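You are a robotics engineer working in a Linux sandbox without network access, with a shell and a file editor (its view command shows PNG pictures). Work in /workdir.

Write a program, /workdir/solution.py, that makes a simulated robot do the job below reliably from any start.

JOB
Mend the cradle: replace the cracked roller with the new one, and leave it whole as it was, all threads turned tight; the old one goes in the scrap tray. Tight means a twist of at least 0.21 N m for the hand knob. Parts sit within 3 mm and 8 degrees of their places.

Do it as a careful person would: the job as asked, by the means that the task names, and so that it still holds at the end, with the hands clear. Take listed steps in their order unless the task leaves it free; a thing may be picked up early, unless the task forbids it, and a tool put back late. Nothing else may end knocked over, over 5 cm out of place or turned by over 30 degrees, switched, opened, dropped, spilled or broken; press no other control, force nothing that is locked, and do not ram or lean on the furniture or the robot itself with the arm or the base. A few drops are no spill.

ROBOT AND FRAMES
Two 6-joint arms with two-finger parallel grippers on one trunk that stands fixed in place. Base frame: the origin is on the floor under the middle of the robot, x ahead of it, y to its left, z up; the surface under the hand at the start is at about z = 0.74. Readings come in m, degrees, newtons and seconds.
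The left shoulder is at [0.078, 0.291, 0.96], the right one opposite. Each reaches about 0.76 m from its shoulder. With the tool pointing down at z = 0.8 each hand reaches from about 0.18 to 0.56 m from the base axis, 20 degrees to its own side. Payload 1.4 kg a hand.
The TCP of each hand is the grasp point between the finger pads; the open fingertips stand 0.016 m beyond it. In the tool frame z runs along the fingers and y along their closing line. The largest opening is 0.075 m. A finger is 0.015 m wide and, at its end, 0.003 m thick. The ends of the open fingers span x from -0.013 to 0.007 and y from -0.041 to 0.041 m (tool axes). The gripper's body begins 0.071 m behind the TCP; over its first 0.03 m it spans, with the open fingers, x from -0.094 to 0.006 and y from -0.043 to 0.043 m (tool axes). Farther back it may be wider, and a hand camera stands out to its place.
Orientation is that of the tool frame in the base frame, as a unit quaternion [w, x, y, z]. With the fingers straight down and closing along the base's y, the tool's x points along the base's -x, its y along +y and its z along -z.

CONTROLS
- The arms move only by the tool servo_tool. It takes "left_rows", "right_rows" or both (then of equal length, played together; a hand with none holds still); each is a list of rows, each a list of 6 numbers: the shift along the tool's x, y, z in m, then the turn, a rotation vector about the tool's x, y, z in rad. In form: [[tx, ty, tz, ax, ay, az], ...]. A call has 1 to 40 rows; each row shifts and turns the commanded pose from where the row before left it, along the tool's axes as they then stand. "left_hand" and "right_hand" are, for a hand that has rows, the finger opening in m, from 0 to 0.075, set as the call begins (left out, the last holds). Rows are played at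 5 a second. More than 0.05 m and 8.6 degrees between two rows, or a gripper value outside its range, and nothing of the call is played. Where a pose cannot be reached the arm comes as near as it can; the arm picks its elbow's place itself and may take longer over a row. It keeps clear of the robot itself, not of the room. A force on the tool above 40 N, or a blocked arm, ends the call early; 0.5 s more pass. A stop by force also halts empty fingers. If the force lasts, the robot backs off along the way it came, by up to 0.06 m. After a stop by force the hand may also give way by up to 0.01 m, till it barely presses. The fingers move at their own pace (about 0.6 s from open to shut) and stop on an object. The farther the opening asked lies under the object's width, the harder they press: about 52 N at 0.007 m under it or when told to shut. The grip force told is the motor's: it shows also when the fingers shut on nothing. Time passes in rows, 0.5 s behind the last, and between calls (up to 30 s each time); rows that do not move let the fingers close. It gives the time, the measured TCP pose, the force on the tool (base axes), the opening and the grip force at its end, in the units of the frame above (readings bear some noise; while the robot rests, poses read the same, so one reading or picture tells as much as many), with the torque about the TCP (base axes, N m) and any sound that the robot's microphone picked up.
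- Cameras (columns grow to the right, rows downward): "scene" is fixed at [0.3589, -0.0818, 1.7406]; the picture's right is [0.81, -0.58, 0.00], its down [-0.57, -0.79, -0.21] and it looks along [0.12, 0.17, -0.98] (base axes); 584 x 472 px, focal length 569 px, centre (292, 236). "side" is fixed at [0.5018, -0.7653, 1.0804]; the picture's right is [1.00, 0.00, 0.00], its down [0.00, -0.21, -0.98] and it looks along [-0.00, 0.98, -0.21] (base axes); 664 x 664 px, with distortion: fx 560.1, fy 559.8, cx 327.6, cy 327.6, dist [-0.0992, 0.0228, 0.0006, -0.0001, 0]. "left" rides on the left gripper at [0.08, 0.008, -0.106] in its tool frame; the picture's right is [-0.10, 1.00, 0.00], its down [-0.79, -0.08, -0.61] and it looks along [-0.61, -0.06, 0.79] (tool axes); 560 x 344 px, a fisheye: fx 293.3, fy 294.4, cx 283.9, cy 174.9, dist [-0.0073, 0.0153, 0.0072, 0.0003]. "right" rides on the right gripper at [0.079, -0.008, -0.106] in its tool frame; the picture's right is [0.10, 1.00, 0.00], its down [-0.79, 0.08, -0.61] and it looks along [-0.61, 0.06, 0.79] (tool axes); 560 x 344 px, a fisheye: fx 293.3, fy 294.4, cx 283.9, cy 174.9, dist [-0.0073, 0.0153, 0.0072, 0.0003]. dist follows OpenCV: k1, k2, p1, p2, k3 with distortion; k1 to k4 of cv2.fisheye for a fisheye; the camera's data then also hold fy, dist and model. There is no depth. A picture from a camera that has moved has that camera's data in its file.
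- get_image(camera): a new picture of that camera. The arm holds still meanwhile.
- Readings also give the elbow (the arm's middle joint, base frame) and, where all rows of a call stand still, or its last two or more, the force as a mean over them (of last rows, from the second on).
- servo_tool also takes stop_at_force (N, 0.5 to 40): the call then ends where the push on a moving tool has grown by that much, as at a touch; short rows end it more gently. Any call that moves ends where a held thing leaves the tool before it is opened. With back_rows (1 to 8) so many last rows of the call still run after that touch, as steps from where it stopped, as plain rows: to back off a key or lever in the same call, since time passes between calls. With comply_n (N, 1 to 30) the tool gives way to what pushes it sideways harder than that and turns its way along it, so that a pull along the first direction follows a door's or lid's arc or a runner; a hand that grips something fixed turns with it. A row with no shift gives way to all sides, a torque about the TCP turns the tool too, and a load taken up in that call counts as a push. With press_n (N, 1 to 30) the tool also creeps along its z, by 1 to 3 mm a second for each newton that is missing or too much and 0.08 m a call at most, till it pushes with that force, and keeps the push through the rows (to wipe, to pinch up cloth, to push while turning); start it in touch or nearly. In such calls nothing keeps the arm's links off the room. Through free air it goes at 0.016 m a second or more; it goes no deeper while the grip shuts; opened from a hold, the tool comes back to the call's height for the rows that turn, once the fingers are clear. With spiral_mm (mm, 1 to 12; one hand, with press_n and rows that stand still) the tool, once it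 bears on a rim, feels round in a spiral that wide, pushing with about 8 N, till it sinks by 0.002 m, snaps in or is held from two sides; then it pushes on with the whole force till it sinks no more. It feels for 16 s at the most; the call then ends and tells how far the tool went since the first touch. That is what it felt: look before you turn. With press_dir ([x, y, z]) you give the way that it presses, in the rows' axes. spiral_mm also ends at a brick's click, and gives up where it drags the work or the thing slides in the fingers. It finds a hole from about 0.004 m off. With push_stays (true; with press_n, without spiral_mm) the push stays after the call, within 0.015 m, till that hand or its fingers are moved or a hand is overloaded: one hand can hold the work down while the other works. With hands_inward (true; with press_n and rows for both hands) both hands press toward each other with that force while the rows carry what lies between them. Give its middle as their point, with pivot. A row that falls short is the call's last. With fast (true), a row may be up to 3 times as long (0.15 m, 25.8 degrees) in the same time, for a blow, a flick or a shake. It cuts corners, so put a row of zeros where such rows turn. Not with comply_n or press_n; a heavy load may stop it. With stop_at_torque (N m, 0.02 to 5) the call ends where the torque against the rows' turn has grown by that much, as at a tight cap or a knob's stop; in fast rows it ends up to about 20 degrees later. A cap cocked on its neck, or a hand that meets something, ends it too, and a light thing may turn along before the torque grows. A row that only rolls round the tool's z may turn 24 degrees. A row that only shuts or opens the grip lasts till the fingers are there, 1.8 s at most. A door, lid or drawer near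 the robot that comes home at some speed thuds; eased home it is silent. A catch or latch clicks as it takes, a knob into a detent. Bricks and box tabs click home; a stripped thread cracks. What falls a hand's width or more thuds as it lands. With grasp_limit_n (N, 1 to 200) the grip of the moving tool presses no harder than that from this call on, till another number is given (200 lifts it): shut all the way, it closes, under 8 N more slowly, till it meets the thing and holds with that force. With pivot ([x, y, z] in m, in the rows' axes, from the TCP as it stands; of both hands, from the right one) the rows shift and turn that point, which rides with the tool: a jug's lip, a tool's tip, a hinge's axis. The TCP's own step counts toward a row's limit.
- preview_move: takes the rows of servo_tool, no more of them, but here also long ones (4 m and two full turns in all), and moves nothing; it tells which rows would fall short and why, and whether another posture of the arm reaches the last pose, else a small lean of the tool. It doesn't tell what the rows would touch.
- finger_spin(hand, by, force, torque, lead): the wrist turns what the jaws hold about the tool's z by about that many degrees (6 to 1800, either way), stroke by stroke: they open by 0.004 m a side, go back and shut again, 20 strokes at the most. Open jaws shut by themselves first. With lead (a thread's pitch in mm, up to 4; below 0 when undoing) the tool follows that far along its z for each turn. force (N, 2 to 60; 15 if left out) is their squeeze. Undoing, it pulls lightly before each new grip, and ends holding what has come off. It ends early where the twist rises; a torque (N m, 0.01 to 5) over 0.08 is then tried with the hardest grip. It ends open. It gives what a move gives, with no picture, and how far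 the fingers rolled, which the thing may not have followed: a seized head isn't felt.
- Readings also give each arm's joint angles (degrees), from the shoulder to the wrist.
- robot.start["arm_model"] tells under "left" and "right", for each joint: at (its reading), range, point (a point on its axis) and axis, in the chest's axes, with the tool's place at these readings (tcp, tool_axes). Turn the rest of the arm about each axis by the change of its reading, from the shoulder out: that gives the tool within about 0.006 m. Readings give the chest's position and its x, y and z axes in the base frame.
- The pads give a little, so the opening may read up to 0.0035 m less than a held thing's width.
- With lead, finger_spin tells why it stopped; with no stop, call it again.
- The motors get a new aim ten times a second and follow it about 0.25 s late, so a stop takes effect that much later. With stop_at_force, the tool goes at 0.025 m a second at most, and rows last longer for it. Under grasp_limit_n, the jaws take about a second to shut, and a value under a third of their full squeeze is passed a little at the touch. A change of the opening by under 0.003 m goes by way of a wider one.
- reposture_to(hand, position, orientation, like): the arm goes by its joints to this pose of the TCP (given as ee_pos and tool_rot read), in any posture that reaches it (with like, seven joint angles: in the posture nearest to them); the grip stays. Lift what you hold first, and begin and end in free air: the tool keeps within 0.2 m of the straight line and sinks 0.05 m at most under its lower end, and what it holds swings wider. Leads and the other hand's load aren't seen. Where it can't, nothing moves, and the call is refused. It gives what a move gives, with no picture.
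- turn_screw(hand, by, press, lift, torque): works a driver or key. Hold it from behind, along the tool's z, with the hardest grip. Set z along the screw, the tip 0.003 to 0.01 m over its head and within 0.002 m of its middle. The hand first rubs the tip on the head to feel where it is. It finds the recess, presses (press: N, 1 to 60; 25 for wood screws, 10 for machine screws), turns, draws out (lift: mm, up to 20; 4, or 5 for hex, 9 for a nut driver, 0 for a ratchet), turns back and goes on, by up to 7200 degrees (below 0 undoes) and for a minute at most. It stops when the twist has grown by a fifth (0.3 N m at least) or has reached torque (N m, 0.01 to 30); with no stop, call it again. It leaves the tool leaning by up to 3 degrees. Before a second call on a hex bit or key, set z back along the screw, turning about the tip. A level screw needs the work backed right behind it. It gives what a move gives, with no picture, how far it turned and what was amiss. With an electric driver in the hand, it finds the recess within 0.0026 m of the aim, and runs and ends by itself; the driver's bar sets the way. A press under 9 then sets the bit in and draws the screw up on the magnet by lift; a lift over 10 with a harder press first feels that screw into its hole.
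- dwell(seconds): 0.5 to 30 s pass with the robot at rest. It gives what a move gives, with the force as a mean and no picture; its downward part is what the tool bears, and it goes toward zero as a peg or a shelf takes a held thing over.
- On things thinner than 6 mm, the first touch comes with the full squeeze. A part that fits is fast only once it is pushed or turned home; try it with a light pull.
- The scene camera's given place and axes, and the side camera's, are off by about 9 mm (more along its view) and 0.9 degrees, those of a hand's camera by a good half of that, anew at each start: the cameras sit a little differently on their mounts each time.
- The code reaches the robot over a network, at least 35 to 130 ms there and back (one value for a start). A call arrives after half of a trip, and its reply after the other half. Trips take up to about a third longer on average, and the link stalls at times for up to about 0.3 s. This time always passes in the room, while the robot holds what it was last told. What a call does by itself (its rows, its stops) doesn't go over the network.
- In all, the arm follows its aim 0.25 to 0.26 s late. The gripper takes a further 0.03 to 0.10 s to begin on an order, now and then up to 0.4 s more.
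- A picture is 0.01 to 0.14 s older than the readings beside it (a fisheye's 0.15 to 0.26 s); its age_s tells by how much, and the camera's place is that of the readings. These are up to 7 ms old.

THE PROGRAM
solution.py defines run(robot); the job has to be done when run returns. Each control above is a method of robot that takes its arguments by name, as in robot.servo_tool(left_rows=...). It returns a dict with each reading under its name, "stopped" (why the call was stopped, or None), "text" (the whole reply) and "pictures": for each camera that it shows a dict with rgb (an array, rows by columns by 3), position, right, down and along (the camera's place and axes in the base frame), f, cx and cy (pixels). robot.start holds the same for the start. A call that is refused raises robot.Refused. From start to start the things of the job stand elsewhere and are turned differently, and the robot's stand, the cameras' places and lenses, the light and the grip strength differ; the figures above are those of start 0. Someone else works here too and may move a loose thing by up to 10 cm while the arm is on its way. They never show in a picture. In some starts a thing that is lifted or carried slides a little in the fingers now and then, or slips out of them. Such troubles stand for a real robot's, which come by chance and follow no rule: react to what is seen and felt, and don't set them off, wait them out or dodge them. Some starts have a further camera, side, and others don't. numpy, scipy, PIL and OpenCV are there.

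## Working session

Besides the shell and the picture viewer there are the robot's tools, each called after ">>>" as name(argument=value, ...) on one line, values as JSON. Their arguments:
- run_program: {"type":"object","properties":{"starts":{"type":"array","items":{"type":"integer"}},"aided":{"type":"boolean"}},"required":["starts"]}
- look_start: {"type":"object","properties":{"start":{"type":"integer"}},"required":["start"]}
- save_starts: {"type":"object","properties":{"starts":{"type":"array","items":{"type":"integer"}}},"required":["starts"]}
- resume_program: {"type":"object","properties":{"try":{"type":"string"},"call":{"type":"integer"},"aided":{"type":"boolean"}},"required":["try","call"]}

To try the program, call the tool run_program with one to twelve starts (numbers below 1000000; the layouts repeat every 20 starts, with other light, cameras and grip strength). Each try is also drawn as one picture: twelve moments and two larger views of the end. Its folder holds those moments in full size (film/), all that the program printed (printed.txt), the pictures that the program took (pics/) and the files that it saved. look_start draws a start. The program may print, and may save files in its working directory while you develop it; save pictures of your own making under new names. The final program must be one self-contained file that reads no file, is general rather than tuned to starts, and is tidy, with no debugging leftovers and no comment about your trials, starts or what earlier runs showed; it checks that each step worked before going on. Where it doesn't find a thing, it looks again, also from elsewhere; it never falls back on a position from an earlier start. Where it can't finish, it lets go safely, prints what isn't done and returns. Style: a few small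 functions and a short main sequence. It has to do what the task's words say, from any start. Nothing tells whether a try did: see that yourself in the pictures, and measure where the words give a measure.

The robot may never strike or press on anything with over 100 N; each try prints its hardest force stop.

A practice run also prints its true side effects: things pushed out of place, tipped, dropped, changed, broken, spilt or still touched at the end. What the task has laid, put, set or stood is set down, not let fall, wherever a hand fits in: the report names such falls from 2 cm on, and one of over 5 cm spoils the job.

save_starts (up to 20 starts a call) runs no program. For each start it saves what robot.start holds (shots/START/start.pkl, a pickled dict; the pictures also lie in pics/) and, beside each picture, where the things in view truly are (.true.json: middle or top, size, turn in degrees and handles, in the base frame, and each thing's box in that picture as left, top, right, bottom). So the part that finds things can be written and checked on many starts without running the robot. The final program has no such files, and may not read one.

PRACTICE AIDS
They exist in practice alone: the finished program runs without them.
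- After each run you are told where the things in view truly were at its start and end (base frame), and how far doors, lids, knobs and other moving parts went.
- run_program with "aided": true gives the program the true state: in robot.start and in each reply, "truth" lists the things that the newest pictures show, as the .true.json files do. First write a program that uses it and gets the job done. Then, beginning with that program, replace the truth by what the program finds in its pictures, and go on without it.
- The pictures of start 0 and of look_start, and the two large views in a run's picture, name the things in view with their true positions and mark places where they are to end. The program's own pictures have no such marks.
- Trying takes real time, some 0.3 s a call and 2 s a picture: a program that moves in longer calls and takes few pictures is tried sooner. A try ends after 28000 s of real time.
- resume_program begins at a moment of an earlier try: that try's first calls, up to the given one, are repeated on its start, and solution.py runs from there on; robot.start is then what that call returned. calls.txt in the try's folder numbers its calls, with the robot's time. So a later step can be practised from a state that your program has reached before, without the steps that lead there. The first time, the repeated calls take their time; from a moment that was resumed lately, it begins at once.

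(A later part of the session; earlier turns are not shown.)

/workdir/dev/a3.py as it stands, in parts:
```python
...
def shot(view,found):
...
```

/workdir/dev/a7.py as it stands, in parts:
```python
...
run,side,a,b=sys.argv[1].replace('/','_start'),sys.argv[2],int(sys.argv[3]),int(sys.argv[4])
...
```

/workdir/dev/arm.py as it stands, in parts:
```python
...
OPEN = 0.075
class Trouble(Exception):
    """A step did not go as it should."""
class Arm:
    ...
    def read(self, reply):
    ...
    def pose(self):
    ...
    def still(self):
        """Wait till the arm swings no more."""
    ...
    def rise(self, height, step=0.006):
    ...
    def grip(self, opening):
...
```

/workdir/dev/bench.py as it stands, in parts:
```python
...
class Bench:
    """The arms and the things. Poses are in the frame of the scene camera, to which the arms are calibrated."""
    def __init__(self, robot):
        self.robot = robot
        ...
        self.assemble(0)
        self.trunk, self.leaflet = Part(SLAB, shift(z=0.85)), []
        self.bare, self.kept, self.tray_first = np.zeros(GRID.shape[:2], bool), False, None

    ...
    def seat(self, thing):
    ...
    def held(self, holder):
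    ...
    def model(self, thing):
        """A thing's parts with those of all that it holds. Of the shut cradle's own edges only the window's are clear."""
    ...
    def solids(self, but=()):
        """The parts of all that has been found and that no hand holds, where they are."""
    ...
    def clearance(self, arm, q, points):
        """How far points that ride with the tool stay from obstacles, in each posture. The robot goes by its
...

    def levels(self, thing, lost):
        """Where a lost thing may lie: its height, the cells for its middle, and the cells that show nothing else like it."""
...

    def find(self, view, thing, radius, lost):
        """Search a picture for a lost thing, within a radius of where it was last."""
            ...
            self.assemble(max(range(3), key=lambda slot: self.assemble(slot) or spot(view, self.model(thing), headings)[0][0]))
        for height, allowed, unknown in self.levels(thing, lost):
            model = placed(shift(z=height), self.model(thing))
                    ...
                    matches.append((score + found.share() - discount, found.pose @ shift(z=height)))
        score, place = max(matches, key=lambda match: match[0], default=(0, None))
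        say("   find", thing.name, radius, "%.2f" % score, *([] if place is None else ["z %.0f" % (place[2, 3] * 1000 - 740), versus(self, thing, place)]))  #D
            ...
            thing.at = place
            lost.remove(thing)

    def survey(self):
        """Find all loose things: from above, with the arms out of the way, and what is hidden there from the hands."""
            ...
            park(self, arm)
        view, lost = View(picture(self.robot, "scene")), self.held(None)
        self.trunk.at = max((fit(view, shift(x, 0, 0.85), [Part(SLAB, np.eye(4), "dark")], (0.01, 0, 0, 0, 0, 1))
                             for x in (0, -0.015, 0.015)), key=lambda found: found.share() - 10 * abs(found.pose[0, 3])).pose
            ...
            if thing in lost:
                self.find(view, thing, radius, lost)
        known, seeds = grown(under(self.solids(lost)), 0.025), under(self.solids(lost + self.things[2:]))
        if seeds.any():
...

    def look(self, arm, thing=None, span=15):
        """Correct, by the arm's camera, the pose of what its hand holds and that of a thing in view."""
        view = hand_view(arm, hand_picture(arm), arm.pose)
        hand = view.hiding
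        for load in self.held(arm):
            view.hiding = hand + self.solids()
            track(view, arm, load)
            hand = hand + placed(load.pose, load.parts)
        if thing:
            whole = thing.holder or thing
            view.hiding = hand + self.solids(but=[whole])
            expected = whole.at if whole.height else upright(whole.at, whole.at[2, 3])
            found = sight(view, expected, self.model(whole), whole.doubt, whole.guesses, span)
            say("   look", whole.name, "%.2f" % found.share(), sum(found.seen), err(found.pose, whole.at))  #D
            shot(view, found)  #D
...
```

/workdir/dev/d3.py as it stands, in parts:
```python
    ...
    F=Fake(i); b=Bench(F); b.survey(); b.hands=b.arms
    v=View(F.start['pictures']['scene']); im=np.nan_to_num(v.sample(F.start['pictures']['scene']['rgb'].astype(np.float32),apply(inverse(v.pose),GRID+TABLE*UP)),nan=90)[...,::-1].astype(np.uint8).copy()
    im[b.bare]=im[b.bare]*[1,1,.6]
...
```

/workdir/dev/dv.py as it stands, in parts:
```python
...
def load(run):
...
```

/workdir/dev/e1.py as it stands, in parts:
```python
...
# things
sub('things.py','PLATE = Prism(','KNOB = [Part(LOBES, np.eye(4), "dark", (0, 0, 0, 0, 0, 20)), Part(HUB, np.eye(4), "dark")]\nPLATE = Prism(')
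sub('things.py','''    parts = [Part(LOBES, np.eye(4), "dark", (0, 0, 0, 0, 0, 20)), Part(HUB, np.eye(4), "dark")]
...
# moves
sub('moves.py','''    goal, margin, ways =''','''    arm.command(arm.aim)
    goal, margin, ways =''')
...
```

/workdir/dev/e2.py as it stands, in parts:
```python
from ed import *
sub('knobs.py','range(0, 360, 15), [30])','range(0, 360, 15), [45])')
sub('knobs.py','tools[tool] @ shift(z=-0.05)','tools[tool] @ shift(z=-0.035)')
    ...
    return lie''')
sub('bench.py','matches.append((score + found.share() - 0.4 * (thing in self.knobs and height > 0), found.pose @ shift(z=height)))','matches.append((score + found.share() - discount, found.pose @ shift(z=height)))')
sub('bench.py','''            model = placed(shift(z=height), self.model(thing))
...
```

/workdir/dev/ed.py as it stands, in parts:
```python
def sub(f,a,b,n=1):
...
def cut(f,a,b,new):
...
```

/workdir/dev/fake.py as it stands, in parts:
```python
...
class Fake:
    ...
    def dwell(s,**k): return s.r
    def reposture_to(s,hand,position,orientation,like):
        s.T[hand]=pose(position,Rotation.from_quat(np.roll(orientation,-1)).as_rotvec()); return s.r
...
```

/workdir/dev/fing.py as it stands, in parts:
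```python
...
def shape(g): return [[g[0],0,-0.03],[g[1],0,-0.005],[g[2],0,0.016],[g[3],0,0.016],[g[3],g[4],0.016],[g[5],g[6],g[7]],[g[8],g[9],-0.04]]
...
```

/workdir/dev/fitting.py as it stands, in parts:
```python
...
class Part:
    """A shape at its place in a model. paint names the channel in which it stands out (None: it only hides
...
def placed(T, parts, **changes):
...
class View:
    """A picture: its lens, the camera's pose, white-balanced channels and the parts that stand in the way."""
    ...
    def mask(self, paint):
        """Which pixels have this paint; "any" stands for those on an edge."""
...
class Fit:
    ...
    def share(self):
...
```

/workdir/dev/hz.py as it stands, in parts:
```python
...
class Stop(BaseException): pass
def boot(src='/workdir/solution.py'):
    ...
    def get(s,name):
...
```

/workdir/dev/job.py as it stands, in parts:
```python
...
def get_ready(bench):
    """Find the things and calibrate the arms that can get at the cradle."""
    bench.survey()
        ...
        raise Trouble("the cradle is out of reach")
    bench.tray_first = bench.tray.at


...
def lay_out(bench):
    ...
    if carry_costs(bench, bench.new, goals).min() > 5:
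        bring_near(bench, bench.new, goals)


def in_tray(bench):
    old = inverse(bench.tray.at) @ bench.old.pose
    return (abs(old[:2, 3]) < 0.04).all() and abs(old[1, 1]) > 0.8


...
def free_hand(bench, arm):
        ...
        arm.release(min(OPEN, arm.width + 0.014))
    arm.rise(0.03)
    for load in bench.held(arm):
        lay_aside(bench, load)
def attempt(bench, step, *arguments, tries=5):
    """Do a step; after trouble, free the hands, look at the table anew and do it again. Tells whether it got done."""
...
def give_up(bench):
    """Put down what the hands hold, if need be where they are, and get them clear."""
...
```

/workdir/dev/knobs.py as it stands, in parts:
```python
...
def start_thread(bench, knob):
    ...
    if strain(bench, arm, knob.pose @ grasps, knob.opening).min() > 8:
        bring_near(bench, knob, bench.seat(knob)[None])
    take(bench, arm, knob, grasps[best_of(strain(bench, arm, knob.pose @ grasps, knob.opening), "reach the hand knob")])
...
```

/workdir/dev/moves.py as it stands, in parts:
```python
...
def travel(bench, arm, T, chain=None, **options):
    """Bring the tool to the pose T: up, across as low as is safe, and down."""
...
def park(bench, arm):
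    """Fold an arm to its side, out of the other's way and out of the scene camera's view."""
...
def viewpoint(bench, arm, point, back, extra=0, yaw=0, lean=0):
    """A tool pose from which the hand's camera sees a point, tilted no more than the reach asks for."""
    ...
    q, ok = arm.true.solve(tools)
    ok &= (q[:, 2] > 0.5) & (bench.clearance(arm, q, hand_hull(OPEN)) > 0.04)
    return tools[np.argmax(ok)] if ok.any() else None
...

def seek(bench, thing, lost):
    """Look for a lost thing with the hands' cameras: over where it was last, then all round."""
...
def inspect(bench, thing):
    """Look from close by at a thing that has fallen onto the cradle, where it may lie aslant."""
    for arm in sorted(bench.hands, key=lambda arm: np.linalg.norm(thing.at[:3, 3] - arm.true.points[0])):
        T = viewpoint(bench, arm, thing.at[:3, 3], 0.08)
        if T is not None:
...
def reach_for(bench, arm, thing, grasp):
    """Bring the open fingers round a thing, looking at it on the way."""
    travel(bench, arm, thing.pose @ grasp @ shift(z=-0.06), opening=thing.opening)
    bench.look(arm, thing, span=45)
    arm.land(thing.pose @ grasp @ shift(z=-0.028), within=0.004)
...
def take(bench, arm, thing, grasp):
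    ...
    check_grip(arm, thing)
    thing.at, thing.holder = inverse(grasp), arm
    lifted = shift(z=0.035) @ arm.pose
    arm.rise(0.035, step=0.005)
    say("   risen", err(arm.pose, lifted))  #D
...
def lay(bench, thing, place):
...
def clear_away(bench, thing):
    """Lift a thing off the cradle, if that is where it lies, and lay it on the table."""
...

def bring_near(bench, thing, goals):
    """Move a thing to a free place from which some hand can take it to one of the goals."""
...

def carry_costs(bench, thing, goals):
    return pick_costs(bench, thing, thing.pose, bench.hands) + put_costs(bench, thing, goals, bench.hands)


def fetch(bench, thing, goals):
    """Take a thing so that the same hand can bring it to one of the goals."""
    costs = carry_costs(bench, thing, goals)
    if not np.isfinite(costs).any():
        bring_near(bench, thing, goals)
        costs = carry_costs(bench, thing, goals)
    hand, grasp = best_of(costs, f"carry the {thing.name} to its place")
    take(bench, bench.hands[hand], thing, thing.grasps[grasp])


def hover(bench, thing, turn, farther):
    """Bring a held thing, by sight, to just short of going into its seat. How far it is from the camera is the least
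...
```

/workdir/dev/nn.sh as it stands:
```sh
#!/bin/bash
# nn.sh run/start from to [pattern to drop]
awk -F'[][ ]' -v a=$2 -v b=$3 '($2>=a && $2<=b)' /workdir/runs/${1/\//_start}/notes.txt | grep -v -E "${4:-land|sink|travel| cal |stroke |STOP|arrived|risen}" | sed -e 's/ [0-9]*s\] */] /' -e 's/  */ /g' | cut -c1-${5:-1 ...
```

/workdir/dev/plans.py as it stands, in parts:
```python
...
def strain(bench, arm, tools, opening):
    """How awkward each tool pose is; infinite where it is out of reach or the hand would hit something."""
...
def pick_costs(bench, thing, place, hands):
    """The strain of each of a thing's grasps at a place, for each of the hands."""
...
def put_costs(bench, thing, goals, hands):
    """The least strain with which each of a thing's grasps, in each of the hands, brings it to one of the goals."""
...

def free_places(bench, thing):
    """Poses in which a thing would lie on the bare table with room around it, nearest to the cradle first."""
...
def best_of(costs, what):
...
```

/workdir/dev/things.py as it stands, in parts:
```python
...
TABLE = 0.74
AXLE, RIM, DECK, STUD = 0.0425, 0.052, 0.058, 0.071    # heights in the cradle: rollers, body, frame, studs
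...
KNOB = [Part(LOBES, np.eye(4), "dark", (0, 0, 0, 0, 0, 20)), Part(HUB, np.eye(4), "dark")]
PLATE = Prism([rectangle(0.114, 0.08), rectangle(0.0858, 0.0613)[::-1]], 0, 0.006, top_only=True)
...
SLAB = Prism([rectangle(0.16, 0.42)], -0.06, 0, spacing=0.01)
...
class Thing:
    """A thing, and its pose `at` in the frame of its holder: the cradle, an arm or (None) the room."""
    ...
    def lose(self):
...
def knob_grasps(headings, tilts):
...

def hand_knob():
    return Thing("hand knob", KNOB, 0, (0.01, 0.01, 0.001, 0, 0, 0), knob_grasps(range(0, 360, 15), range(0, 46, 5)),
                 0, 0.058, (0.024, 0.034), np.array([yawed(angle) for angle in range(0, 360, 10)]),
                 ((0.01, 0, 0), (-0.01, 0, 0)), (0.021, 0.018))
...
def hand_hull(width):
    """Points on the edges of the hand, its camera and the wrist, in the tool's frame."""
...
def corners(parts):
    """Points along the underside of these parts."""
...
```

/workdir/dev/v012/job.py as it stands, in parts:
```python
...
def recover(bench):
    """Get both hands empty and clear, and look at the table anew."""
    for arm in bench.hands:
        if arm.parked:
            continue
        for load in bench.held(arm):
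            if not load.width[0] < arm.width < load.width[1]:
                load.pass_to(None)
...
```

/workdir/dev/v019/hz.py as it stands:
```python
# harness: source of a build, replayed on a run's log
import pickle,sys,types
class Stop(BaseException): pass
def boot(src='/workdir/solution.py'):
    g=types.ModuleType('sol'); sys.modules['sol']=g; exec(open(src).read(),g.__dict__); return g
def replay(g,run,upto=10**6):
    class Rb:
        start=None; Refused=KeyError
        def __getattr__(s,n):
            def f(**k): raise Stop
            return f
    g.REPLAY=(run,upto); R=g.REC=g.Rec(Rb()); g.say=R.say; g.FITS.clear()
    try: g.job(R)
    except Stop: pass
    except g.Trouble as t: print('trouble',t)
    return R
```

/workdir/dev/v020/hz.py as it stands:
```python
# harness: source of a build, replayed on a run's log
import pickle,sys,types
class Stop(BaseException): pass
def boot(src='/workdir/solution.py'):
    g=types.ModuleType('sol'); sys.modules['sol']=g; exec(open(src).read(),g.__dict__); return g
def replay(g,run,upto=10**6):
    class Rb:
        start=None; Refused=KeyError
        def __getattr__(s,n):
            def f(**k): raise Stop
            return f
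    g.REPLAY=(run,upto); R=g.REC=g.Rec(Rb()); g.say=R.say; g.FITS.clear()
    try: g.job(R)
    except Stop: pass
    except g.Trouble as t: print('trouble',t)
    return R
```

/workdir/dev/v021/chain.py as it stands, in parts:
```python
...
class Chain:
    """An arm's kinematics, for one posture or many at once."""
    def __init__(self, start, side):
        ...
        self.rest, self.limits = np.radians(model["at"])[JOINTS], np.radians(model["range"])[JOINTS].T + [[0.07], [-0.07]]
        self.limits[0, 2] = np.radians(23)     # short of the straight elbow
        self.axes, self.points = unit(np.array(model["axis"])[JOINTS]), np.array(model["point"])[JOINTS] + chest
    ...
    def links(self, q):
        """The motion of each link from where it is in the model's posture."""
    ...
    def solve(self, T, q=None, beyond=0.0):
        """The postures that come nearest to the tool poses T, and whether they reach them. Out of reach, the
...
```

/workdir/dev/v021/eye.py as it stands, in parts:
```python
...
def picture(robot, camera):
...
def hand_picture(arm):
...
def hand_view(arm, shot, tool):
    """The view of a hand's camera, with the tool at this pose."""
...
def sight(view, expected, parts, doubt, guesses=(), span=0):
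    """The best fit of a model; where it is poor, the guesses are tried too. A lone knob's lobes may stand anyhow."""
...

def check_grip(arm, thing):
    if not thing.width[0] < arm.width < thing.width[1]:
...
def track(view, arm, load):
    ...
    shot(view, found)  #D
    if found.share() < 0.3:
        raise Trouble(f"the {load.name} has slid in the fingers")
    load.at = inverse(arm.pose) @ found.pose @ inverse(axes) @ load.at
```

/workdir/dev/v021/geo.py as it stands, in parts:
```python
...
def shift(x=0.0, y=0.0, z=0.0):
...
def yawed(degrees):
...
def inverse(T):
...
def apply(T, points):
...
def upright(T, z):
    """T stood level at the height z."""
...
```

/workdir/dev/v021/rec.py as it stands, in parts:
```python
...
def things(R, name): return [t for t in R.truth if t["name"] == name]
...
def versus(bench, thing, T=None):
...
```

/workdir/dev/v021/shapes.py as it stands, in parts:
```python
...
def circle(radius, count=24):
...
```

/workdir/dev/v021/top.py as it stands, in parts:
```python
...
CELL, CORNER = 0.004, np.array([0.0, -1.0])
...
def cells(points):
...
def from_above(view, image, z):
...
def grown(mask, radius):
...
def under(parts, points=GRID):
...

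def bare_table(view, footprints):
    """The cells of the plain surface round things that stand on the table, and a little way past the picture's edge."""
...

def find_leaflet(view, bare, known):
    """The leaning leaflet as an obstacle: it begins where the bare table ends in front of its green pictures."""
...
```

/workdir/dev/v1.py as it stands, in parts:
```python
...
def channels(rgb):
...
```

View /workdir/v/a.png

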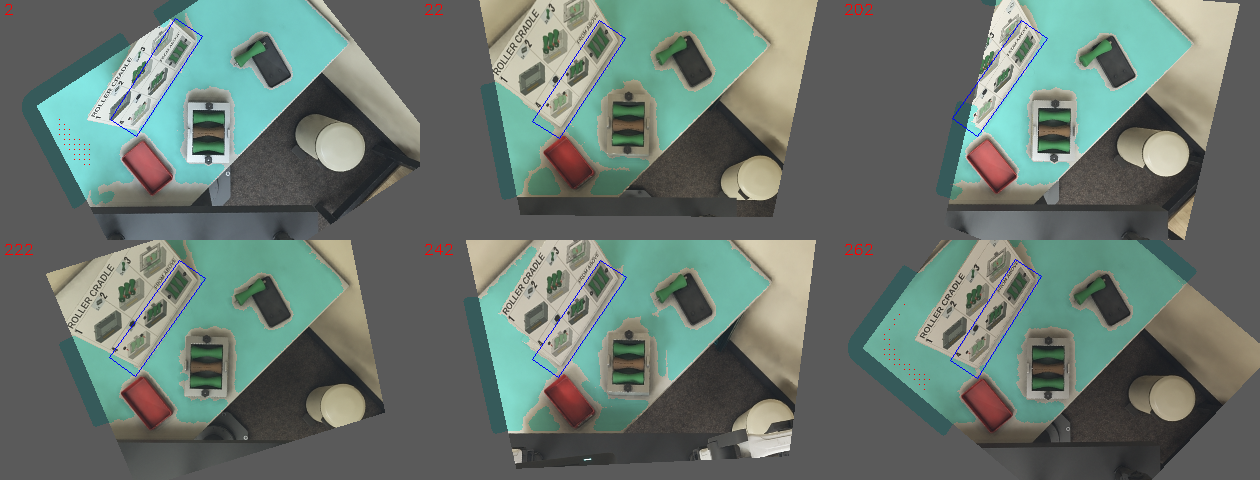

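```bash
cd /workdir/dev; grep -n TROUBLE /workdir/runs/023_start34/notes.txt | head; cat > d4.py <<'E'
import pickle,sys,numpy as np
np.set_printoptions(precision=1,suppress=True,linewidth=200)
L=pickle.load(open(f'/workdir/runs/{sys.argv[1].replace("/","_start")}/log.pkl','rb')); s=sys.argv[2]
for n in range(int(sys.argv[3]),int(sys.argv[4])):
    name,kw,r=L[n]
    if s+'_ee_pos' in r:
        extra=[x for x in r['text'].split('\n') if ':' not in x[:26] and x.strip()]
        print(n,name[:5],len(kw.get(s+'_rows',[])),np.round(kw['like'],0)[[0,1,3,4,5,6]] if 'like' in kw else '',np.array(r[s+'_joint angles'])[[0,1,3,4,5,6]],(np.array(r[s+'_ee_pos'])*1000).round(),np.round(r[s+'_wrist_force']),r['stopped'] or '',' '.join(extra)[:130])
E
python - <<'E'
import pickle,numpy as np
st=pickle.load(open('/workdir/dev/pk/34.pkl','rb')); print(st['arm_model']['right']['range'])
E
```

```text
229:[499 804s] TROUBLE the right arm stopped in row 13 (right hand): the held thing left the tool; the commanded pose is now the measured one
233:[504 809s] TROUBLE the right arm stopped in row 7 (right hand): the arm was blocked; the commanded pose is now the measured one
237:[509 814s] TROUBLE the right arm stopped in row 7 (right hand): the arm was blocked; the commanded pose is now the measured one
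241:[512 818s] TROUBLE the right arm stopped in row 8 (right hand): the arm was blocked; the commanded pose is now the measured one
245:[515 822s] TROUBLE the right arm stopped in row 7 (right hand): the force on the tool passed its limit at 40 N (the readings are from after the stop); the commanded pose is now the measured one
[[-148.0, 173.0], [-88.0, 118.0], [0.0, 0.0], [2.0, 175.0], [-88.0, 88.0], [2.0, 178.0], [-118.0, 118.0]]
```

```bash
cd /workdir/dev; ./nn.sh 023/34 490 500 'xxx' 120 | tail -8; python d4.py 023/34 right 495 522 | cut -c1-170
```

```text
[496] hand keeper frame 0.87 230 [ 0.41 -0.55 0.51 0.14 -0.29 -0.44]
[496] lifted | truth-me [13. -1.] yaw -1 foot 0.768 tilt 1
[496] plan put the keeper frame there 0.0
[497] travel right [985.7 50. 30. ] [ 374.92 -222.8 870.61]
[498] STOP stopped in row 13 (right hand): the held thing left the tool; the commanded pose is now the measured one
[499] short [-26.85 -36.35 73.28 -27.46 -1.77 113.74]
[499] TROUBLE the right arm stopped in row 13 (right hand): the held thing left the tool; the commanded pose is now the 
[499] STEP put_back
495 dwell 0  [ 35.6  58.8  56.6  59.1  89.8 -65.7] [488. -43. 805.] [-2. -2. -2.]  
497 repos 0 [ 36.  59.  57.  57.  92. -65.] [ 35.6  58.8  56.6  59.1  89.8 -65.7] [488. -43. 805.] [-2. -2. -2.]  
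498 servo 40  [ 35.6  56.8  33.2  73.4  91.1 -65.7] [522. -22. 930.] [2. 2. 1.] stopped in row 13 (right hand): the held thing left the tool; the commanded pose is now th
499 repos 0 [ 36.  55.  33.  72.  92. -66.] [ 35.6  56.6  33.2  73.3  91.3 -65.7] [523. -23. 932.] [ 1.  2. -0.]  
500 repos 0 [ 35.  55.  33.  72.  92. -66.] [ 35.5  56.5  33.3  73.   91.3 -65.7] [524. -23. 933.] [3. 2. 0.]  
501 servo 1  [ 35.5  55.6  33.5  72.1  91.2 -65.7] [526. -20. 940.] [-5. -2. -2.]  right joints allow a turn about the tool's z of: [10.0, -50.0]
502 servo 2  [ 35.6  56.1  31.6  72.7  91.2 -65.7] [528. -19. 945.] [2. 2. 2.]  right joints allow a turn about the tool's z of: [10.0, -50.0]
503 servo 8  [ 35.8  58.6  31.2  67.8  91.5 -66.4] [544.  -6. 931.] [-3. -2. -2.] stopped in row 7 (right hand): the arm was blocked; the commanded pose is now the measur
504 repos 0 [ 36.  58.  31.  68.  92. -67.] [ 35.8  60.3  30.8  69.2  91.5 -66.4] [540.  -8. 915.] [5. 4. 0.]  
505 repos 0 [ 36.  60.  30.  69.  92. -67.] [ 35.8  59.3  31.2  67.9  91.4 -66.4] [544.  -6. 924.] [3. 1. 0.]  
506 servo 1  [ 35.8  57.9  31.3  67.5  91.4 -66.4] [545.  -5. 937.] [-5. -3. -1.]  right joints allow a turn about the tool's z of: [10.0, -50.0]
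507 servo 2  [ 35.8  58.8  30.2  68.6  91.4 -66.4] [544.  -5. 934.] [1. 1. 2.]  right joints allow a turn about the tool's z of: [10.0, -50.0]
508 servo 8  [ 35.9  61.9  31.4  67.6  91.4 -67. ] [542.  -6. 899.] [4. 2. 1.] stopped in row 7 (right hand): the arm was blocked; the commanded pose is now the measured 
509 repos 0 [ 36.  61.  31.  68.  91. -67.] [ 35.8  63.1  31.1  68.5  91.4 -67. ] [539.  -9. 888.] [6. 4. 1.]  
510 repos 0 [ 36.  63.  30.  68.  91. -67.] [ 35.8  60.9  31.8  66.9  91.3 -67. ] [544.  -5. 906.] [-5. -4. -1.]  
511 servo 8  [ 35.9  61.7  34.2  66.4  91.4 -67.9] [539.  -8. 887.] [-2. -1. -1.] stopped in row 8 (right hand): the arm was blocked; the commanded pose is now the measur
512 repos 0 [ 36.  61.  34.  66.  91. -68.] [ 35.9  63.8  32.8  68.4  91.4 -67.9] [534. -12. 872.] [ 6.  3. -0.]  
513 repos 0 [ 36.  63.  32.  68.  91. -68.] [ 35.9  63.4  32.   67.4  91.3 -67.9] [540.  -7. 881.] [3. 2. 1.]  
514 servo 8  [ 35.9  65.4  33.   65.3  91.3 -68.4] [542.  -6. 859.] [3. 3. 0.] stopped in row 7 (right hand): the force on the tool passed its limit at 40 N (the readings
515 repos 0 [ 36.  65.  32.  65.  91. -69.] [ 35.8  67.2  32.1  66.8  91.3 -68.5] [537. -11. 846.] [ 5.  3. -0.]  
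516 repos 0 [ 36.  67.  31.  67.  91. -69.] [ 35.8  67.4  32.2  66.8  91.2 -68.5] [537. -11. 843.] [4. 4. 0.]  
517 servo 8  [ 35.9  69.5  34.1  64.7  91.2 -68.8] [534. -12. 816.] [-1. -1. -1.] stopped in row 8 (right hand): the force on the tool passed its limit at 40 N (the readi
518 repos 0 [ 36.  69.  33.  65.  91. -69.] [ 35.9  72.1  31.8  66.9  91.2 -68.8] [528. -16. 801.] [ 6.  5. -1.]  
519 repos 0 [ 36.  69.  33.  65.  91. -69.] [ 35.9  71.3  32.1  66.3  91.2 -68.8] [531. -14. 807.] [ 6.  4. -0.]  
520 servo 40  [ 36.   68.9  33.5  66.   91.2 -69.5] [533. -12. 824.] [-0.  0.  1.] stopped in row 8 (right hand): the force on the tool passed its limit at 40 N (the read
521 repos 0 [ 36.  68.  33.  66.  91. -70.] [ 35.9  70.8  32.2  67.8  91.2 -69.6] [527. -17. 811.] [ 5.  4. -0.]  
```

```bash
cd /workdir/dev; python a7.py 023/34 right 502 504 | cut -c1-170 | head -24; ls /workdir/runs/023_start34/film | tr '\n' ' '; python - <<'E'
import cv2,glob,numpy as np
fs=sorted(glob.glob('/workdir/runs/023_start34/film/*'))
ims=[cv2.imread(f) for f in fs[-2:]]
h=min(i.shape[0] for i in ims); ims=[cv2.resize(i,None,fx=480/i.shape[0],fy=480/i.shape[0]) for i in ims]
cv2.imwrite('/workdir/v/a.png',np.hstack(ims))
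E
```

```text
502    -> 806.4 [528.4 -18.7 945.2] [ 35.6  56.1  31.6  72.7  91.2 -65.7] 
503    -> 808.3 [544.   -5.9 930.7] [ 35.8  58.6  31.2  67.8  91.5 -66.4] stopped in row 7 (right hand): the arm was blocked; the comm
00_0s.png 01_29s.png 02_83s.png 03_115s.png 04_152s.png 05_216s.png 06_268s.png 07_368s.png 08_456s.png 09_564s.png 10_781s.png 11_830s.png 
```

View /workdir/v/a.png

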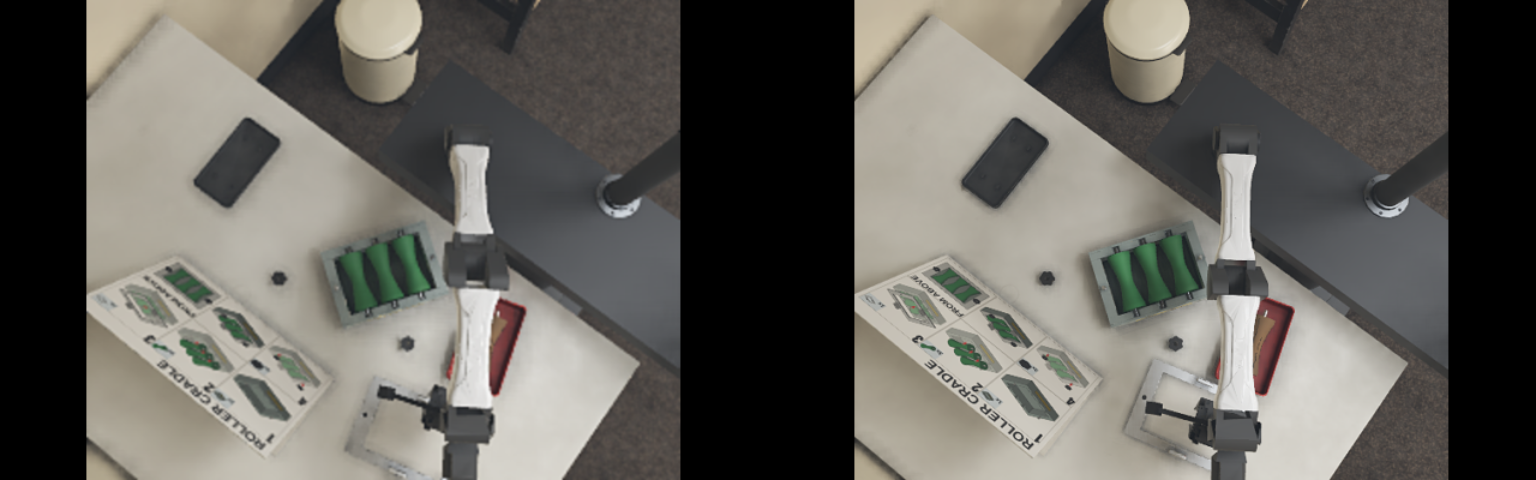

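```bash
cd /workdir/dev; cat > d5.py <<'E'
import pickle,sys,numpy as np
from hz import *
g=boot(); np.set_printoptions(precision=1,suppress=True,linewidth=200)
L=pickle.load(open(f'/workdir/runs/{sys.argv[1].replace("/","_start")}/log.pkl','rb')); s=sys.argv[2]
print({k:np.round(p['position'],2).tolist() for k,p in L[0][2]['pictures'].items()})
c=g.Chain(L[0][2],s); n0=int(sys.argv[3]); kw=L[n0][1]
T=g.pose(kw['position'],g.Rotation.from_quat(np.roll(kw['orientation'],-1)).as_rotvec()); q=np.radians(kw['like'])[g.JOINTS]
for n in range(n0+1,int(sys.argv[4])):
    for r in L[n][1].get(s+'_rows',[]):
        T=T@g.pose(r[:3],r[3:]); q,ok=c.solve(T,q,beyond=.4); print(n,np.degrees(q),(T[:3,3]*1000).round(),ok, 'wrist r %.3f'%np.linalg.norm(g.apply(c.links(q)[3],c.points[3])-c.points[1]))
print(L[n][2]['text'][:300]); print(c.points, c.axes)
E
python d5.py 023/34 right 500 504
```

```text
{'scene': [0.49, -0.17, 2.14], 'right': [0.18, -0.31, 1.13], 'left': [0.19, -0.02, 1.08], 'side': [0.05, -0.78, 1.62]}
501 [ 35.5  56.   32.6  73.1  91.3 -66. ] [525. -22. 940.] True wrist r 0.513
502 [ 35.5  56.   32.6  73.1  91.3 -66. ] [525. -22. 940.] True wrist r 0.513
502 [ 35.5  56.   32.6  73.1  91.3 -66. ] [525. -22. 940.] True wrist r 0.513
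503 [ 35.5  57.6  29.8  74.1  91.3 -66. ] [528. -20. 940.] True wrist r 0.514
503 [ 35.5  58.6  26.7  76.2  91.3 -66. ] [528. -20. 945.] True wrist r 0.516
503 [ 35.5  60.   22.7  78.7  91.3 -66. ] [528. -20. 950.] True wrist r 0.518
503 [ 35.7  61.   19.9  80.6  91.7 -67.1] [527. -20. 954.] True wrist r 0.519
503 [ 36.   58.7  19.9  80.7  92.1 -67.1] [526. -19. 975.] True wrist r 0.519
503 [ 36.2  56.4  19.9  80.7  92.4 -67.2] [525. -18. 996.] True wrist r 0.519
503 [ 36.2  55.9  19.9  80.7  92.5 -67.3] [ 524.  -19. 1001.] True wrist r 0.519
503 [ 36.3  55.3  19.9  80.7  92.5 -67.4] [ 524.  -19. 1006.] True wrist r 0.519
time_s: 808.3
left_ee_pos: [0.0921, 0.5108, 1.023]
left_tool_rot: [0.004, -0.653, 0.757, 0.016]
left_wrist_force: [-0.9, 1.0, 0.5]
left_wrist_torque: [-0.01, -0.01, 0.02]
left_gripper_width: 0.0747
left_finger_force: 0.2
left_joint angles: [-80.6, -4.0, 0.0, 98.4, 84.0, 91.1, 0.9]
left_elbow: [0.063
[[ 0.1 -0.3  0.9]
 [ 0.1 -0.3  1. ]
 [ 0.1 -0.3  1.2]
 [ 0.3 -0.3  1.3]
 [ 0.3 -0.3  1.2]
 [ 0.3 -0.3  1.2]] [[ 0.  0.  1.]
 [-0.  1.  0.]
 [-0.  1.  0.]
 [-0.  1.  0.]
 [-1. -0. -0.]
 [ 0. -0. -1.]]
```

```bash
cd /workdir/dev; cat > d6.py <<'E'
import pickle,sys,glob,numpy as np
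from hz import *
g=boot(); np.set_printoptions(precision=0,suppress=True,linewidth=200)
R=[]
for d in sorted(glob.glob('/workdir/runs/023_start*')):
    L=pickle.load(open(d+'/log.pkl','rb'))
    for s in('left','right'):
        c=g.Chain(L[0][2],s); T=None
        for n,(name,kw,r) in enumerate(L):
            if name=='reposture_to' and kw['hand']==s:
                T=g.pose(kw['position'],g.Rotation.from_quat(np.roll(kw['orientation'],-1)).as_rotvec()); q=np.radians(kw['like'])[g.JOINTS]
            elif kw.get(s+'_rows') and T is not None:
                Q=[q]
                for x in kw[s+'_rows']:
                    T=T@g.pose(x[:3],x[3:]); q,ok=c.solve(T,q,beyond=.15); Q.append(q)
                Q=np.degrees(Q); 
                R.append((d[-2:],n,Q[:,2].min(),Q[-1,2],r[s+'_joint angles'][3],T[2,3],(r['stopped'] or '').split('): ')[-1][:22],abs(np.diff(Q[:,2])).max()))
                if r['stopped']: T=None
for lo,hi in((0,21),(21,24),(24,27),(27,30),(30,35),(35,45),(45,200)):
    X=[x for x in R if lo<=x[2]<hi]; print(lo,hi,len(X),[(x[0],x[1],x[6][:14]) for x in X if x[6] and 'held' not in x[6] and 'spiral' not in x[6]][:8])
for x in R:
    if x[3]<24: print(x[0],x[1],np.array([x[2],x[3],x[4],x[5]*1000,x[7]]),x[6][:10],end=' | ')
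E
python d6.py | cut -c1-1800
```

```text
0 21 51 [('34', 503, 'the arm was bl'), ('34', 508, 'the arm was bl'), ('34', 511, 'the arm was bl'), ('34', 514, 'the force on t'), ('34', 517, 'the force on t'), ('34', 520, 'the force on t')]
21 24 8 []
24 27 11 []
27 30 50 []
30 35 210 []
35 45 474 []
45 200 6014 [('27', 487, 'it sank and be'), ('28', 570, 'it sank and be'), ('37', 603, 'it sank and be'), ('37', 627, 'it sank and be'), ('37', 652, 'it sank and be'), ('37', 802, 'it sank and be'), ('43', 765, 'it sank and be')]
22 9 [ 20.  20.  21. 979.   4.]  | 28 278 [ 20.  20.  20. 957.   4.]  | 31 732 [ 20.  20.  22. 974.   4.]  | 34 503 [  20.   20.   31. 1006.    4.] the arm wa | 34 508 [ 20.  20.  31. 996.   4.] the arm wa | 34 511 [ 20.  20.  34. 969.   4.] the arm wa | 34 514 [ 20.  20.  33. 944.   3.] the force  | 34 517 [ 20.  20.  34. 904.   3.] the force  | 37 9 [ 20.  20.  20. 973.   4.]  | 43 790 [ 20.  20.  24. 967.   4.]  | 
```

```bash
cd /workdir/dev; ./nn.sh 023/20 790 905 'land|sink|travel|STOP|arrived|risen|find (cradle|scrap|cracked)|STEP' 135 | head -40; python ovs.py 1.2 2 023/20:808 023/20:838
```

```text
[793] look hand knob 0.88 72 [ 0.23 -0.5 -0.21 -0. 0. -0. ]
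[796] look hand knob 0.89 72 [-0.1 -0.61 0.02 0. -0. 0. ]
[798] width 0.0299 | truth-me [24. 21.] yaw 76 foot 0.740 tilt 0
[803] hand hand knob 0.98 42 [-2.16 0.05 -1.38 0. 0.07 -0. ]
[803] lifted | truth-me [23. 19.] yaw 66 foot 0.772 tilt 2
[808] hand hand knob 0.31 49 [ 0.72 0.05 0.49 0.01 0. -0.01]
[808] look cradle 0.88 143 [-0.83 0.93 0.58 0.19 0.25 0.17]
[811] hand hand knob 0.76 42 [-0.95 -0.02 -0.61 -0.01 0.03 -0. ]
[811] look cradle 0.76 108 [ 1.27 -1.03 0.45 -0.16 -0.26 -0.08]
[814] hand hand knob 0.93 43 [ 0.15 0.24 0.16 0.01 0.06 -0.01]
[814] look cradle 0.75 101 [-0.14 -0.2 -0.3 -0.01 0.04 -0.03]
[816] above [-1.79 0.26 17.43 0.05 0.12 0.02] true [-0.5 0.8 16. ] yaw 60 tilt 2
[819] down [-1.82 -0.37 6.2 ] true [-0.5 0.8 13. ] yaw 60 tilt 2
[820] turned true [ 0.8 2.6 13. ] yaw -30 tilt 1
[827] pull 8.4
[829] pull 14.9
[833] pull 26.7
[838] hand hand knob 0.23 43 [ 2.06 -0.07 1.39 -0. -0. 0.01]
[838] TROUBLE the hand knob has slid in the fingers
[840] plan put the hand knob aside 1.1
[852] laid hand knob dz 2.6 | truth-me [23. 20.] yaw 68 foot 0.740 tilt 0
[855] look hand knob 0.88 72 [ 0.71 0.56 -0.05 0. 0. 0. ]
[859] find hand knob 0.03 1.88 z 0 | truth-me [23. 20.] yaw -68 foot 0.740 tilt 0
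[859] find hand knob 0.03 1.87 z 0 | truth-me [21. 19.] yaw -21 foot 0.740 tilt 0
[859] plan turn the hand knob 0.0
[859] strokes left 0 -125.0 55.0
[859] plan reach the hand knob 0.1
[859] take hand knob left [-0. -1. 21.5] tool z [-0. 0. -1.] | truth-me [21. 19.] yaw -21 foot 0.740 tilt 0
[864] look hand knob 0.00 72 [ 0. -0. -0. 0. -0. 0.]
[864] TROUBLE the hand knob is not where it was
[870] find hand knob 0.03 1.85 z 0 | truth-me [23. 20.] yaw 21 foot 0.740 tilt 0
[870] find hand knob 0.03 0.00
[870] find hand knob 0.4 1.28 z 0 | truth-me [21. 19.] yaw 69 foot 0.740 tilt 0
[870] plan turn the hand knob 0.0
[870] strokes left 0 -125.0 55.0
[870] TROUBLE no hand can reach the hand knob
[871] find hand knob 0.03 1.90 z 0 | truth-me [23. 20.] yaw -68 foot 0.740 tilt 0
[871] find hand knob 0.03 1.68 z 0 | truth-me [21. 19.] yaw -21 foot 0.740 tilt 0
[871] plan turn the hand knob 0.0
[871] strokes left 0 -125.0 55.0
```

View /workdir/v/a.png

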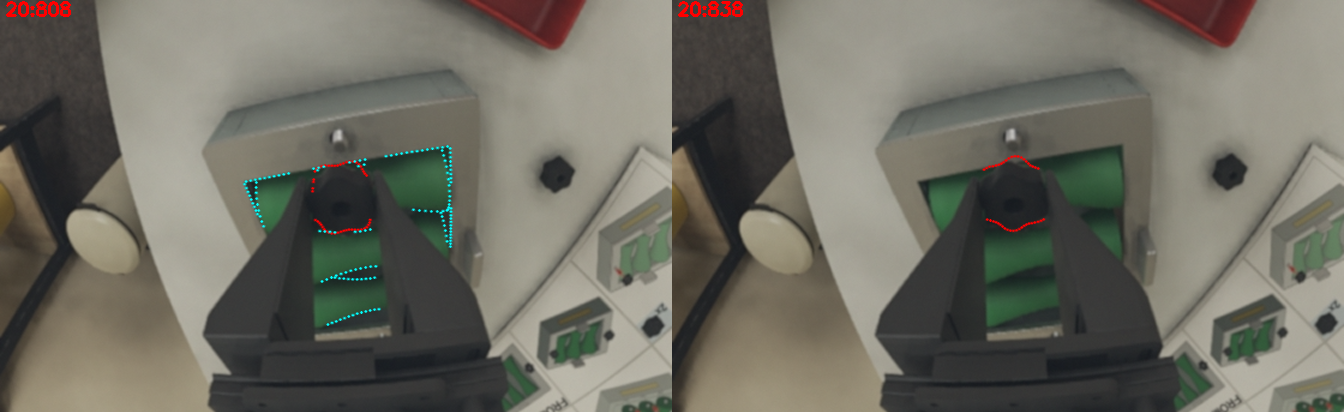

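```bash
cd /workdir/dev; mkdir -p v023; cp {head,geo,chain,arm,shapes,fitting,things,top,eye,bench,plans,moves,knobs,job,rec}.py v023/; python - <<'E'
from ed import *
sub('chain.py',"np.radians(23)     # short of the straight elbow","np.radians(29)     # short of the straight elbow")
sub('moves.py',"ok &= (q[:, 2] > 0.5) & (bench.clearance(arm, q, hand_hull(OPEN)) > 0.04)","ok &= bench.clearance(arm, q, hand_hull(OPEN)) > 0.04")
sub('job.py',"""    arm.rise(0.03)
    for load""","""    if arm.pose[2, 3] < TABLE + 0.14:
        arm.rise(0.03)
    for load""")
# knob tracking
sub('eye.py',"""    across the line of sight shows clearly.\"\"\"""","""    across the line of sight shows clearly, and nothing against a dark ground.\"\"\"""")
sub('eye.py',"""    if found.share() < 0.3:
        raise Trouble(f"the {load.name} has slid in the fingers")
    load.at = inverse(arm.pose) @ found.pose @ inverse(axes) @ load.at
""","""    if found.share() > (0.3 if slides else 0.55):
        load.at = inverse(arm.pose) @ found.pose @ inverse(axes) @ load.at
    elif slides:
        raise Trouble(f"the {load.name} has slid in the fingers")
""")
# knob grasps leaning back
sub('things.py',"""    return Thing("hand knob", KNOB, 0, (0.01, 0.01, 0.001, 0, 0, 0), knob_grasps(range(0, 360, 15), range(0, 46, 5)),
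                 0, 0.058,""","""    headings, tilts = range(0, 360, 15), np.arange(-35, 46, 5)
    return Thing("hand knob", KNOB, 0, (0.01, 0.01, 0.001, 0, 0, 0), knob_grasps(headings, tilts),
                 np.repeat(tilts < 0, len(headings)), 0.058,""")
cut('moves.py',"def bring_near(","def hover(",'''def bring_near(bench, thing, ways):
    """Move a thing to a free place at which it can be had in one of these ways: (cost, arm, grasp)."""
    hand, grasp = best_of(pick_costs(bench, thing, thing.pose, bench.hands), f"reach the {thing.name}")
    take(bench, bench.hands[hand], thing, thing.grasps[grasp])
    places, costs = free_places(bench, thing)
    costs = costs + np.min([cost + strain(bench, arm, places @ grasp, thing.opening) for cost, arm, grasp in ways], axis=0)
    best = np.argsort(costs)[:300]
    places = places[best, None] @ thing.turns[::3]
    costs = costs[best, None] + strain(bench, thing.holder, places @ inverse(thing.at), thing.opening)
    lay(bench, thing, places[best_of(costs, f"bring the {thing.name} nearer")])


def fetch(bench, thing, goals):
    """Take a thing so that the same hand can bring it to one of the goals."""
    costs = carry_costs(bench, thing, goals)
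    if not np.isfinite(costs).any():
        bring_near(bench, thing, ways_to(bench, thing, goals))
        costs = carry_costs(bench, thing, goals)
    hand, grasp = best_of(costs, f"carry the {thing.name} to its place")
    take(bench, bench.hands[hand], thing, thing.grasps[grasp])


''')
sub('plans.py',"def free_places(",'''def carry_costs(bench, thing, goals):
    return pick_costs(bench, thing, thing.pose, bench.hands) + put_costs(bench, thing, goals, bench.hands)


def ways_to(bench, thing, goals):
    """The best ways to hold a thing at one of the goals: (cost, arm, grasp)."""
    costs = put_costs(bench, thing, goals, bench.hands)
    best = np.unravel_index(np.argsort(costs + thing.awkward, axis=None)[:20], costs.shape)
    return [(costs[hand, grasp], bench.hands[hand], thing.grasps[grasp]) for hand, grasp in zip(*best)]


def free_places(''')
sub('job.py',"bring_near(bench, bench.new, goals)","bring_near(bench, bench.new, ways_to(bench, bench.new, goals))")
sub('knobs.py',"bring_near(bench, knob, bench.seat(knob)[None])","bring_near(bench, knob, [(0, arm, grasp) for grasp in grasps])")
# bare table from the hands too
cut('top.py',"def bare_table(","def find_leaflet(",'''def bare_table(view, table):
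    """The cells of the plain surface that these cells of the table are part of."""
    shade = from_above(view, view.channels["light"], TABLE)
    table = table & ~np.isnan(shade)
    if not table.any():
        return table
    plain = (from_above(view, view.mask("any"), TABLE) < 0.5) & (shade > 0.55 * np.percentile(shade[table], 70))
    labels = ndimage.label(~grown(~plain, 0.012))[0]
    touching = np.bincount(labels[table], minlength=labels.max() + 1) > 30
    return grown(touching[labels] & (labels > 0), 0.012)


''')
cut('bench.py',"        known, seeds = grown(","    def look(",'''        standing = under(self.solids(lost + self.things[2:]))
        self.bare |= bare_table(view, grown(standing, 0.06) & ~grown(standing, 0.02))
        if standing.any() and not self.leaflet:
            self.leaflet = find_leaflet(view, self.bare, grown(under(self.solids(lost)), 0.025))
        for thing in list(lost):
            seek(self, thing, lost)
        for thing in self.held(None):
            if thing.at is None:
                self.need(thing)
            if thing not in lost and (not thing.on_table or thing.fallen and thing is self.frame):
                inspect(self, thing)

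    def need(self, thing):
        if thing in self.lost:
            raise Trouble(f"the {thing.name} is nowhere to be seen")

    def outlook(self, arm):
        """The view of an empty hand over the table."""
        view = hand_view(arm, hand_picture(arm), arm.pose)
        view.hiding += self.leaflet + [self.trunk] + self.solids(self.lost)
        return view

''')
sub('bench.py',"""        view, lost = View(picture(self.robot, "scene")), self.held(None)
""","""        view = View(picture(self.robot, "scene"))
        lost = self.lost = self.held(None)
""")
sub('bench.py',"self.trunk, self.leaflet = Part(SLAB, shift(z=0.85)), []","self.trunk, self.leaflet, self.lost = Part(SLAB, shift(z=0.85)), [], []")
sub('moves.py',"""            view = hand_view(arm, hand_picture(arm), arm.pose)
            view.hiding += bench.leaflet + [bench.trunk] + bench.solids(lost)
            bench.find(view, thing, 0.4, lost)
            if thing not in lost:
                return
    raise Trouble(f"the {thing.name} is nowhere to be seen")
""","""            bench.find(bench.outlook(arm), thing, 0.4)
            if thing not in bench.lost:
                return
""")
sub('moves.py',"def seek(bench, thing, lost):","def seek(bench, thing):")
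sub('bench.py',"seek(self, thing, lost)","seek(self, thing)")
sub('bench.py',"self.find(view, thing, radius, lost)","self.find(view, thing, radius)")
sub('bench.py',"def find(self, view, thing, radius, lost):","def find(self, view, thing, radius):")
sub('bench.py',"self.levels(thing, lost)","self.levels(thing)")
sub('bench.py',"            lost.remove(thing)","            self.lost.remove(thing)")
cut('bench.py',"    def levels(","    def find(",'''    def levels(self, thing):
        """Where a lost thing may lie: its height, the cells for its middle, and the cells that show nothing else like it."""
        unknown = ~grown(under(self.solids(self.lost + [self.frame, self.tray] + [self.old] * (thing is self.tray))), 0.006)
        yield thing.height, unknown, unknown
        if thing.at is not None and thing in self.seats and self.cradle not in self.lost:
            alike = [part for part in self.solids(self.lost) if part.paint == thing.parts[0].paint != "any"]
            yield RIM + 0.005, under(placed(self.cradle.at, self.cradle.parts)), ~under(alike)

''')
sub('moves.py','''    """Bring the open fingers round a thing, looking at it on the way."""
''','''    """Bring the open fingers round a thing, looking at it on the way."""
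    bench.need(thing)
''')
sub('job.py','''def in_tray(bench):
''','''def in_tray(bench):
    bench.need(bench.old)
''')
sub('job.py','''    """Find the things and calibrate the arms that can get at the cradle."""''','''    """Find the things, calibrate the arms that can get at the cradle, and let them look for bare table at the sides."""''')
sub('job.py',"    bench.tray_first = bench.tray.at\n","""    for arm in bench.hands:
        park(bench, arm)
        bench.bare |= bare_table(bench.outlook(arm), bench.bare)
    bench.tray_first = bench.tray.at
""")
# the frame aslant
sub('things.py',"def hand_knob():",'''def leanings():
    """The poses over the table in which a frame may have come to rest on other things."""
    turns = [pose(turn=(*axis, 0)) for tilt in (15, 30) for axis in circle(np.radians(tilt), 8)]
    return [np.eye(4), shift(z=0.06)] + [shift(z=-corners([Part(PLATE, turn)])[:, 2].min()) @ turn for turn in turns]


def hand_knob():''')
sub('eye.py',"def check_grip(",'''def sight_aslant(view, expected, frame):
    guesses = inverse(expected) @ upright(expected, TABLE) @ leanings()
    return sight(view, expected, frame.parts, (0.012, 0.012, 0.01, 8, 8, 5), guesses)


def check_grip(''')
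sub('bench.py',"""        score, place = max(matches,""","""        if matches and thing.fallen and thing is self.frame:
            found = sight_aslant(view, max(matches, key=lambda match: match[0])[1], thing)
            matches.append((0.3 + found.share(), found.pose))
            shot(view, found)  #D
        score, place = max(matches,""")
sub('bench.py',"""            expected = whole.at if whole.height else upright(whole.at, whole.at[2, 3])
            found = sight(view, expected, self.model(whole), whole.doubt, whole.guesses, span)
""","""            if whole.fallen and whole is self.frame:
                found = sight_aslant(view, whole.at, whole)
            else:
                expected = whole.at if whole.height else upright(whole.at, whole.at[2, 3])
                found = sight(view, expected, self.model(whole), whole.doubt, whole.guesses, span)
""")
sub('moves.py',"""    thing.at, thing.holder = inverse(grasp), arm
    lifted""","""    thing.at, thing.holder = inverse(grasp), arm
    thing.fallen &= thing in bench.knobs
    lifted""")
sub('moves.py','''"""Look from close by at a thing that has fallen onto the cradle, where it may lie aslant."""''','''"""Look from close by at a thing that has fallen, and may lie aslant on the cradle."""''')
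sub('moves.py',"T = viewpoint(bench, arm, thing.at[:3, 3], 0.08)","T = viewpoint(bench, arm, thing.at[:3, 3], 0.14 if thing is bench.frame else 0.08)")
E
cat > ex16.py <<'E'

def drop(bench, x, y, turn):
    frame = bench.frame
    fetch(bench, frame, bench.seat(frame)[None]); arm = frame.holder
    T = shift(z=0.032) @ bench.seat(frame) @ shift(x, y) @ yawed(turn)
    travel(bench, arm, T @ inverse(frame.at))
    arm.still(); arm.grip(0.03); frame.lose(); arm.rise(0.03)
    say("   dropped", x, y, turn, versus(bench, frame))

def again(bench):
    bench.survey(); clear_away(bench, bench.frame)

def job(robot):
    bench = Bench(robot)
    attempt(bench, get_ready)
    for step in [(lay_out,), (unscrew, bench.knobs[0]), (unscrew, bench.knobs[1]), (clear_away, bench.frame)]:
        if not attempt(bench, *step): return give_up(bench)
    rng = np.random.default_rng(int(robot.start["pictures"]["scene"]["f"] * 100))
    frame = bench.frame
    for reach in (1.15, 1.4, 0.3):
        room = ndimage.distance_transform_edt(bench.bare & ~under(bench.solids(but=[frame])) | grown(under(placed(bench.cradle.at, bench.cradle.parts)), 0.03)) * CELL
        C = [(0.114 * reach * u[0] / abs(u).max(), 0.08 * reach * u[1] / abs(u).max(), rng.uniform(-25, 25)) for u in rng.normal(size=(40, 2))]
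        C.sort(key=lambda c: -min(0.01, room[cells(apply(bench.seat(frame) @ shift(*c[:2]) @ yawed(c[2]), corners(frame.parts)))].min()) + 0.001 * min(9, carry_costs(bench, frame, (shift(z=0.032) @ bench.seat(frame) @ shift(*c[:2]) @ yawed(c[2]))[None]).min()))
        if not attempt(bench, drop, *C[0], tries=2) or not attempt(bench, again, tries=2): break
    give_up(bench)
E
./build.sh head geo chain arm shapes fitting things top eye bench plans moves knobs job ex16 rec; sed -n '/def survey/,/def need/p' bench.py; timeout 300 python - <<'E'
import sys,os
exec(open('/workdir/dev/fake.py').read().split("if __name__")[0])
say=lambda *a:None; versus=lambda *a:''
F=Fake(215); b=Bench(F); b.survey(); print(b.bare.sum(), len(b.leaflet), np.array(leanings())[:,2,3])
E
```

```text
    def survey(self):
        """Find all loose things: from above, with the arms out of the way, and what is hidden there from the hands."""
        for arm in self.arms:
            park(self, arm)
        view = View(picture(self.robot, "scene"))
        lost = self.lost = self.held(None)
        self.trunk.at = max((fit(view, shift(x, 0, 0.85), [Part(SLAB, np.eye(4), "dark")], (0.01, 0, 0, 0, 0, 1))
                             for x in (0, -0.015, 0.015)), key=lambda found: found.share() - 10 * abs(found.pose[0, 3])).pose
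        view.hiding = self.leaflet + placed(shift(x=0.008), [self.trunk])
        for radius, thing in product((0.03, 0.4), self.held(None)):
            if thing in lost:
                self.find(view, thing, radius)
        standing = under(self.solids(lost + self.things[2:]))
        self.bare |= bare_table(view, grown(standing, 0.06) & ~grown(standing, 0.02))
        if standing.any() and not self.leaflet:
            self.leaflet = find_leaflet(view, self.bare, grown(under(self.solids(lost)), 0.025))
        for thing in list(lost):
            seek(self, thing)
        for thing in self.held(None):
            if thing.at is None:
                self.need(thing)
            if thing not in lost and (not thing.on_table or thing.fallen and thing is self.frame):
                inspect(self, thing)

    def need(self, thing):
19964 1 [0.   0.06 0.02 0.04 0.03 0.04 0.02 0.04 0.03 0.04 0.04 0.07 0.06 0.07 0.04 0.07 0.06 0.07]
```

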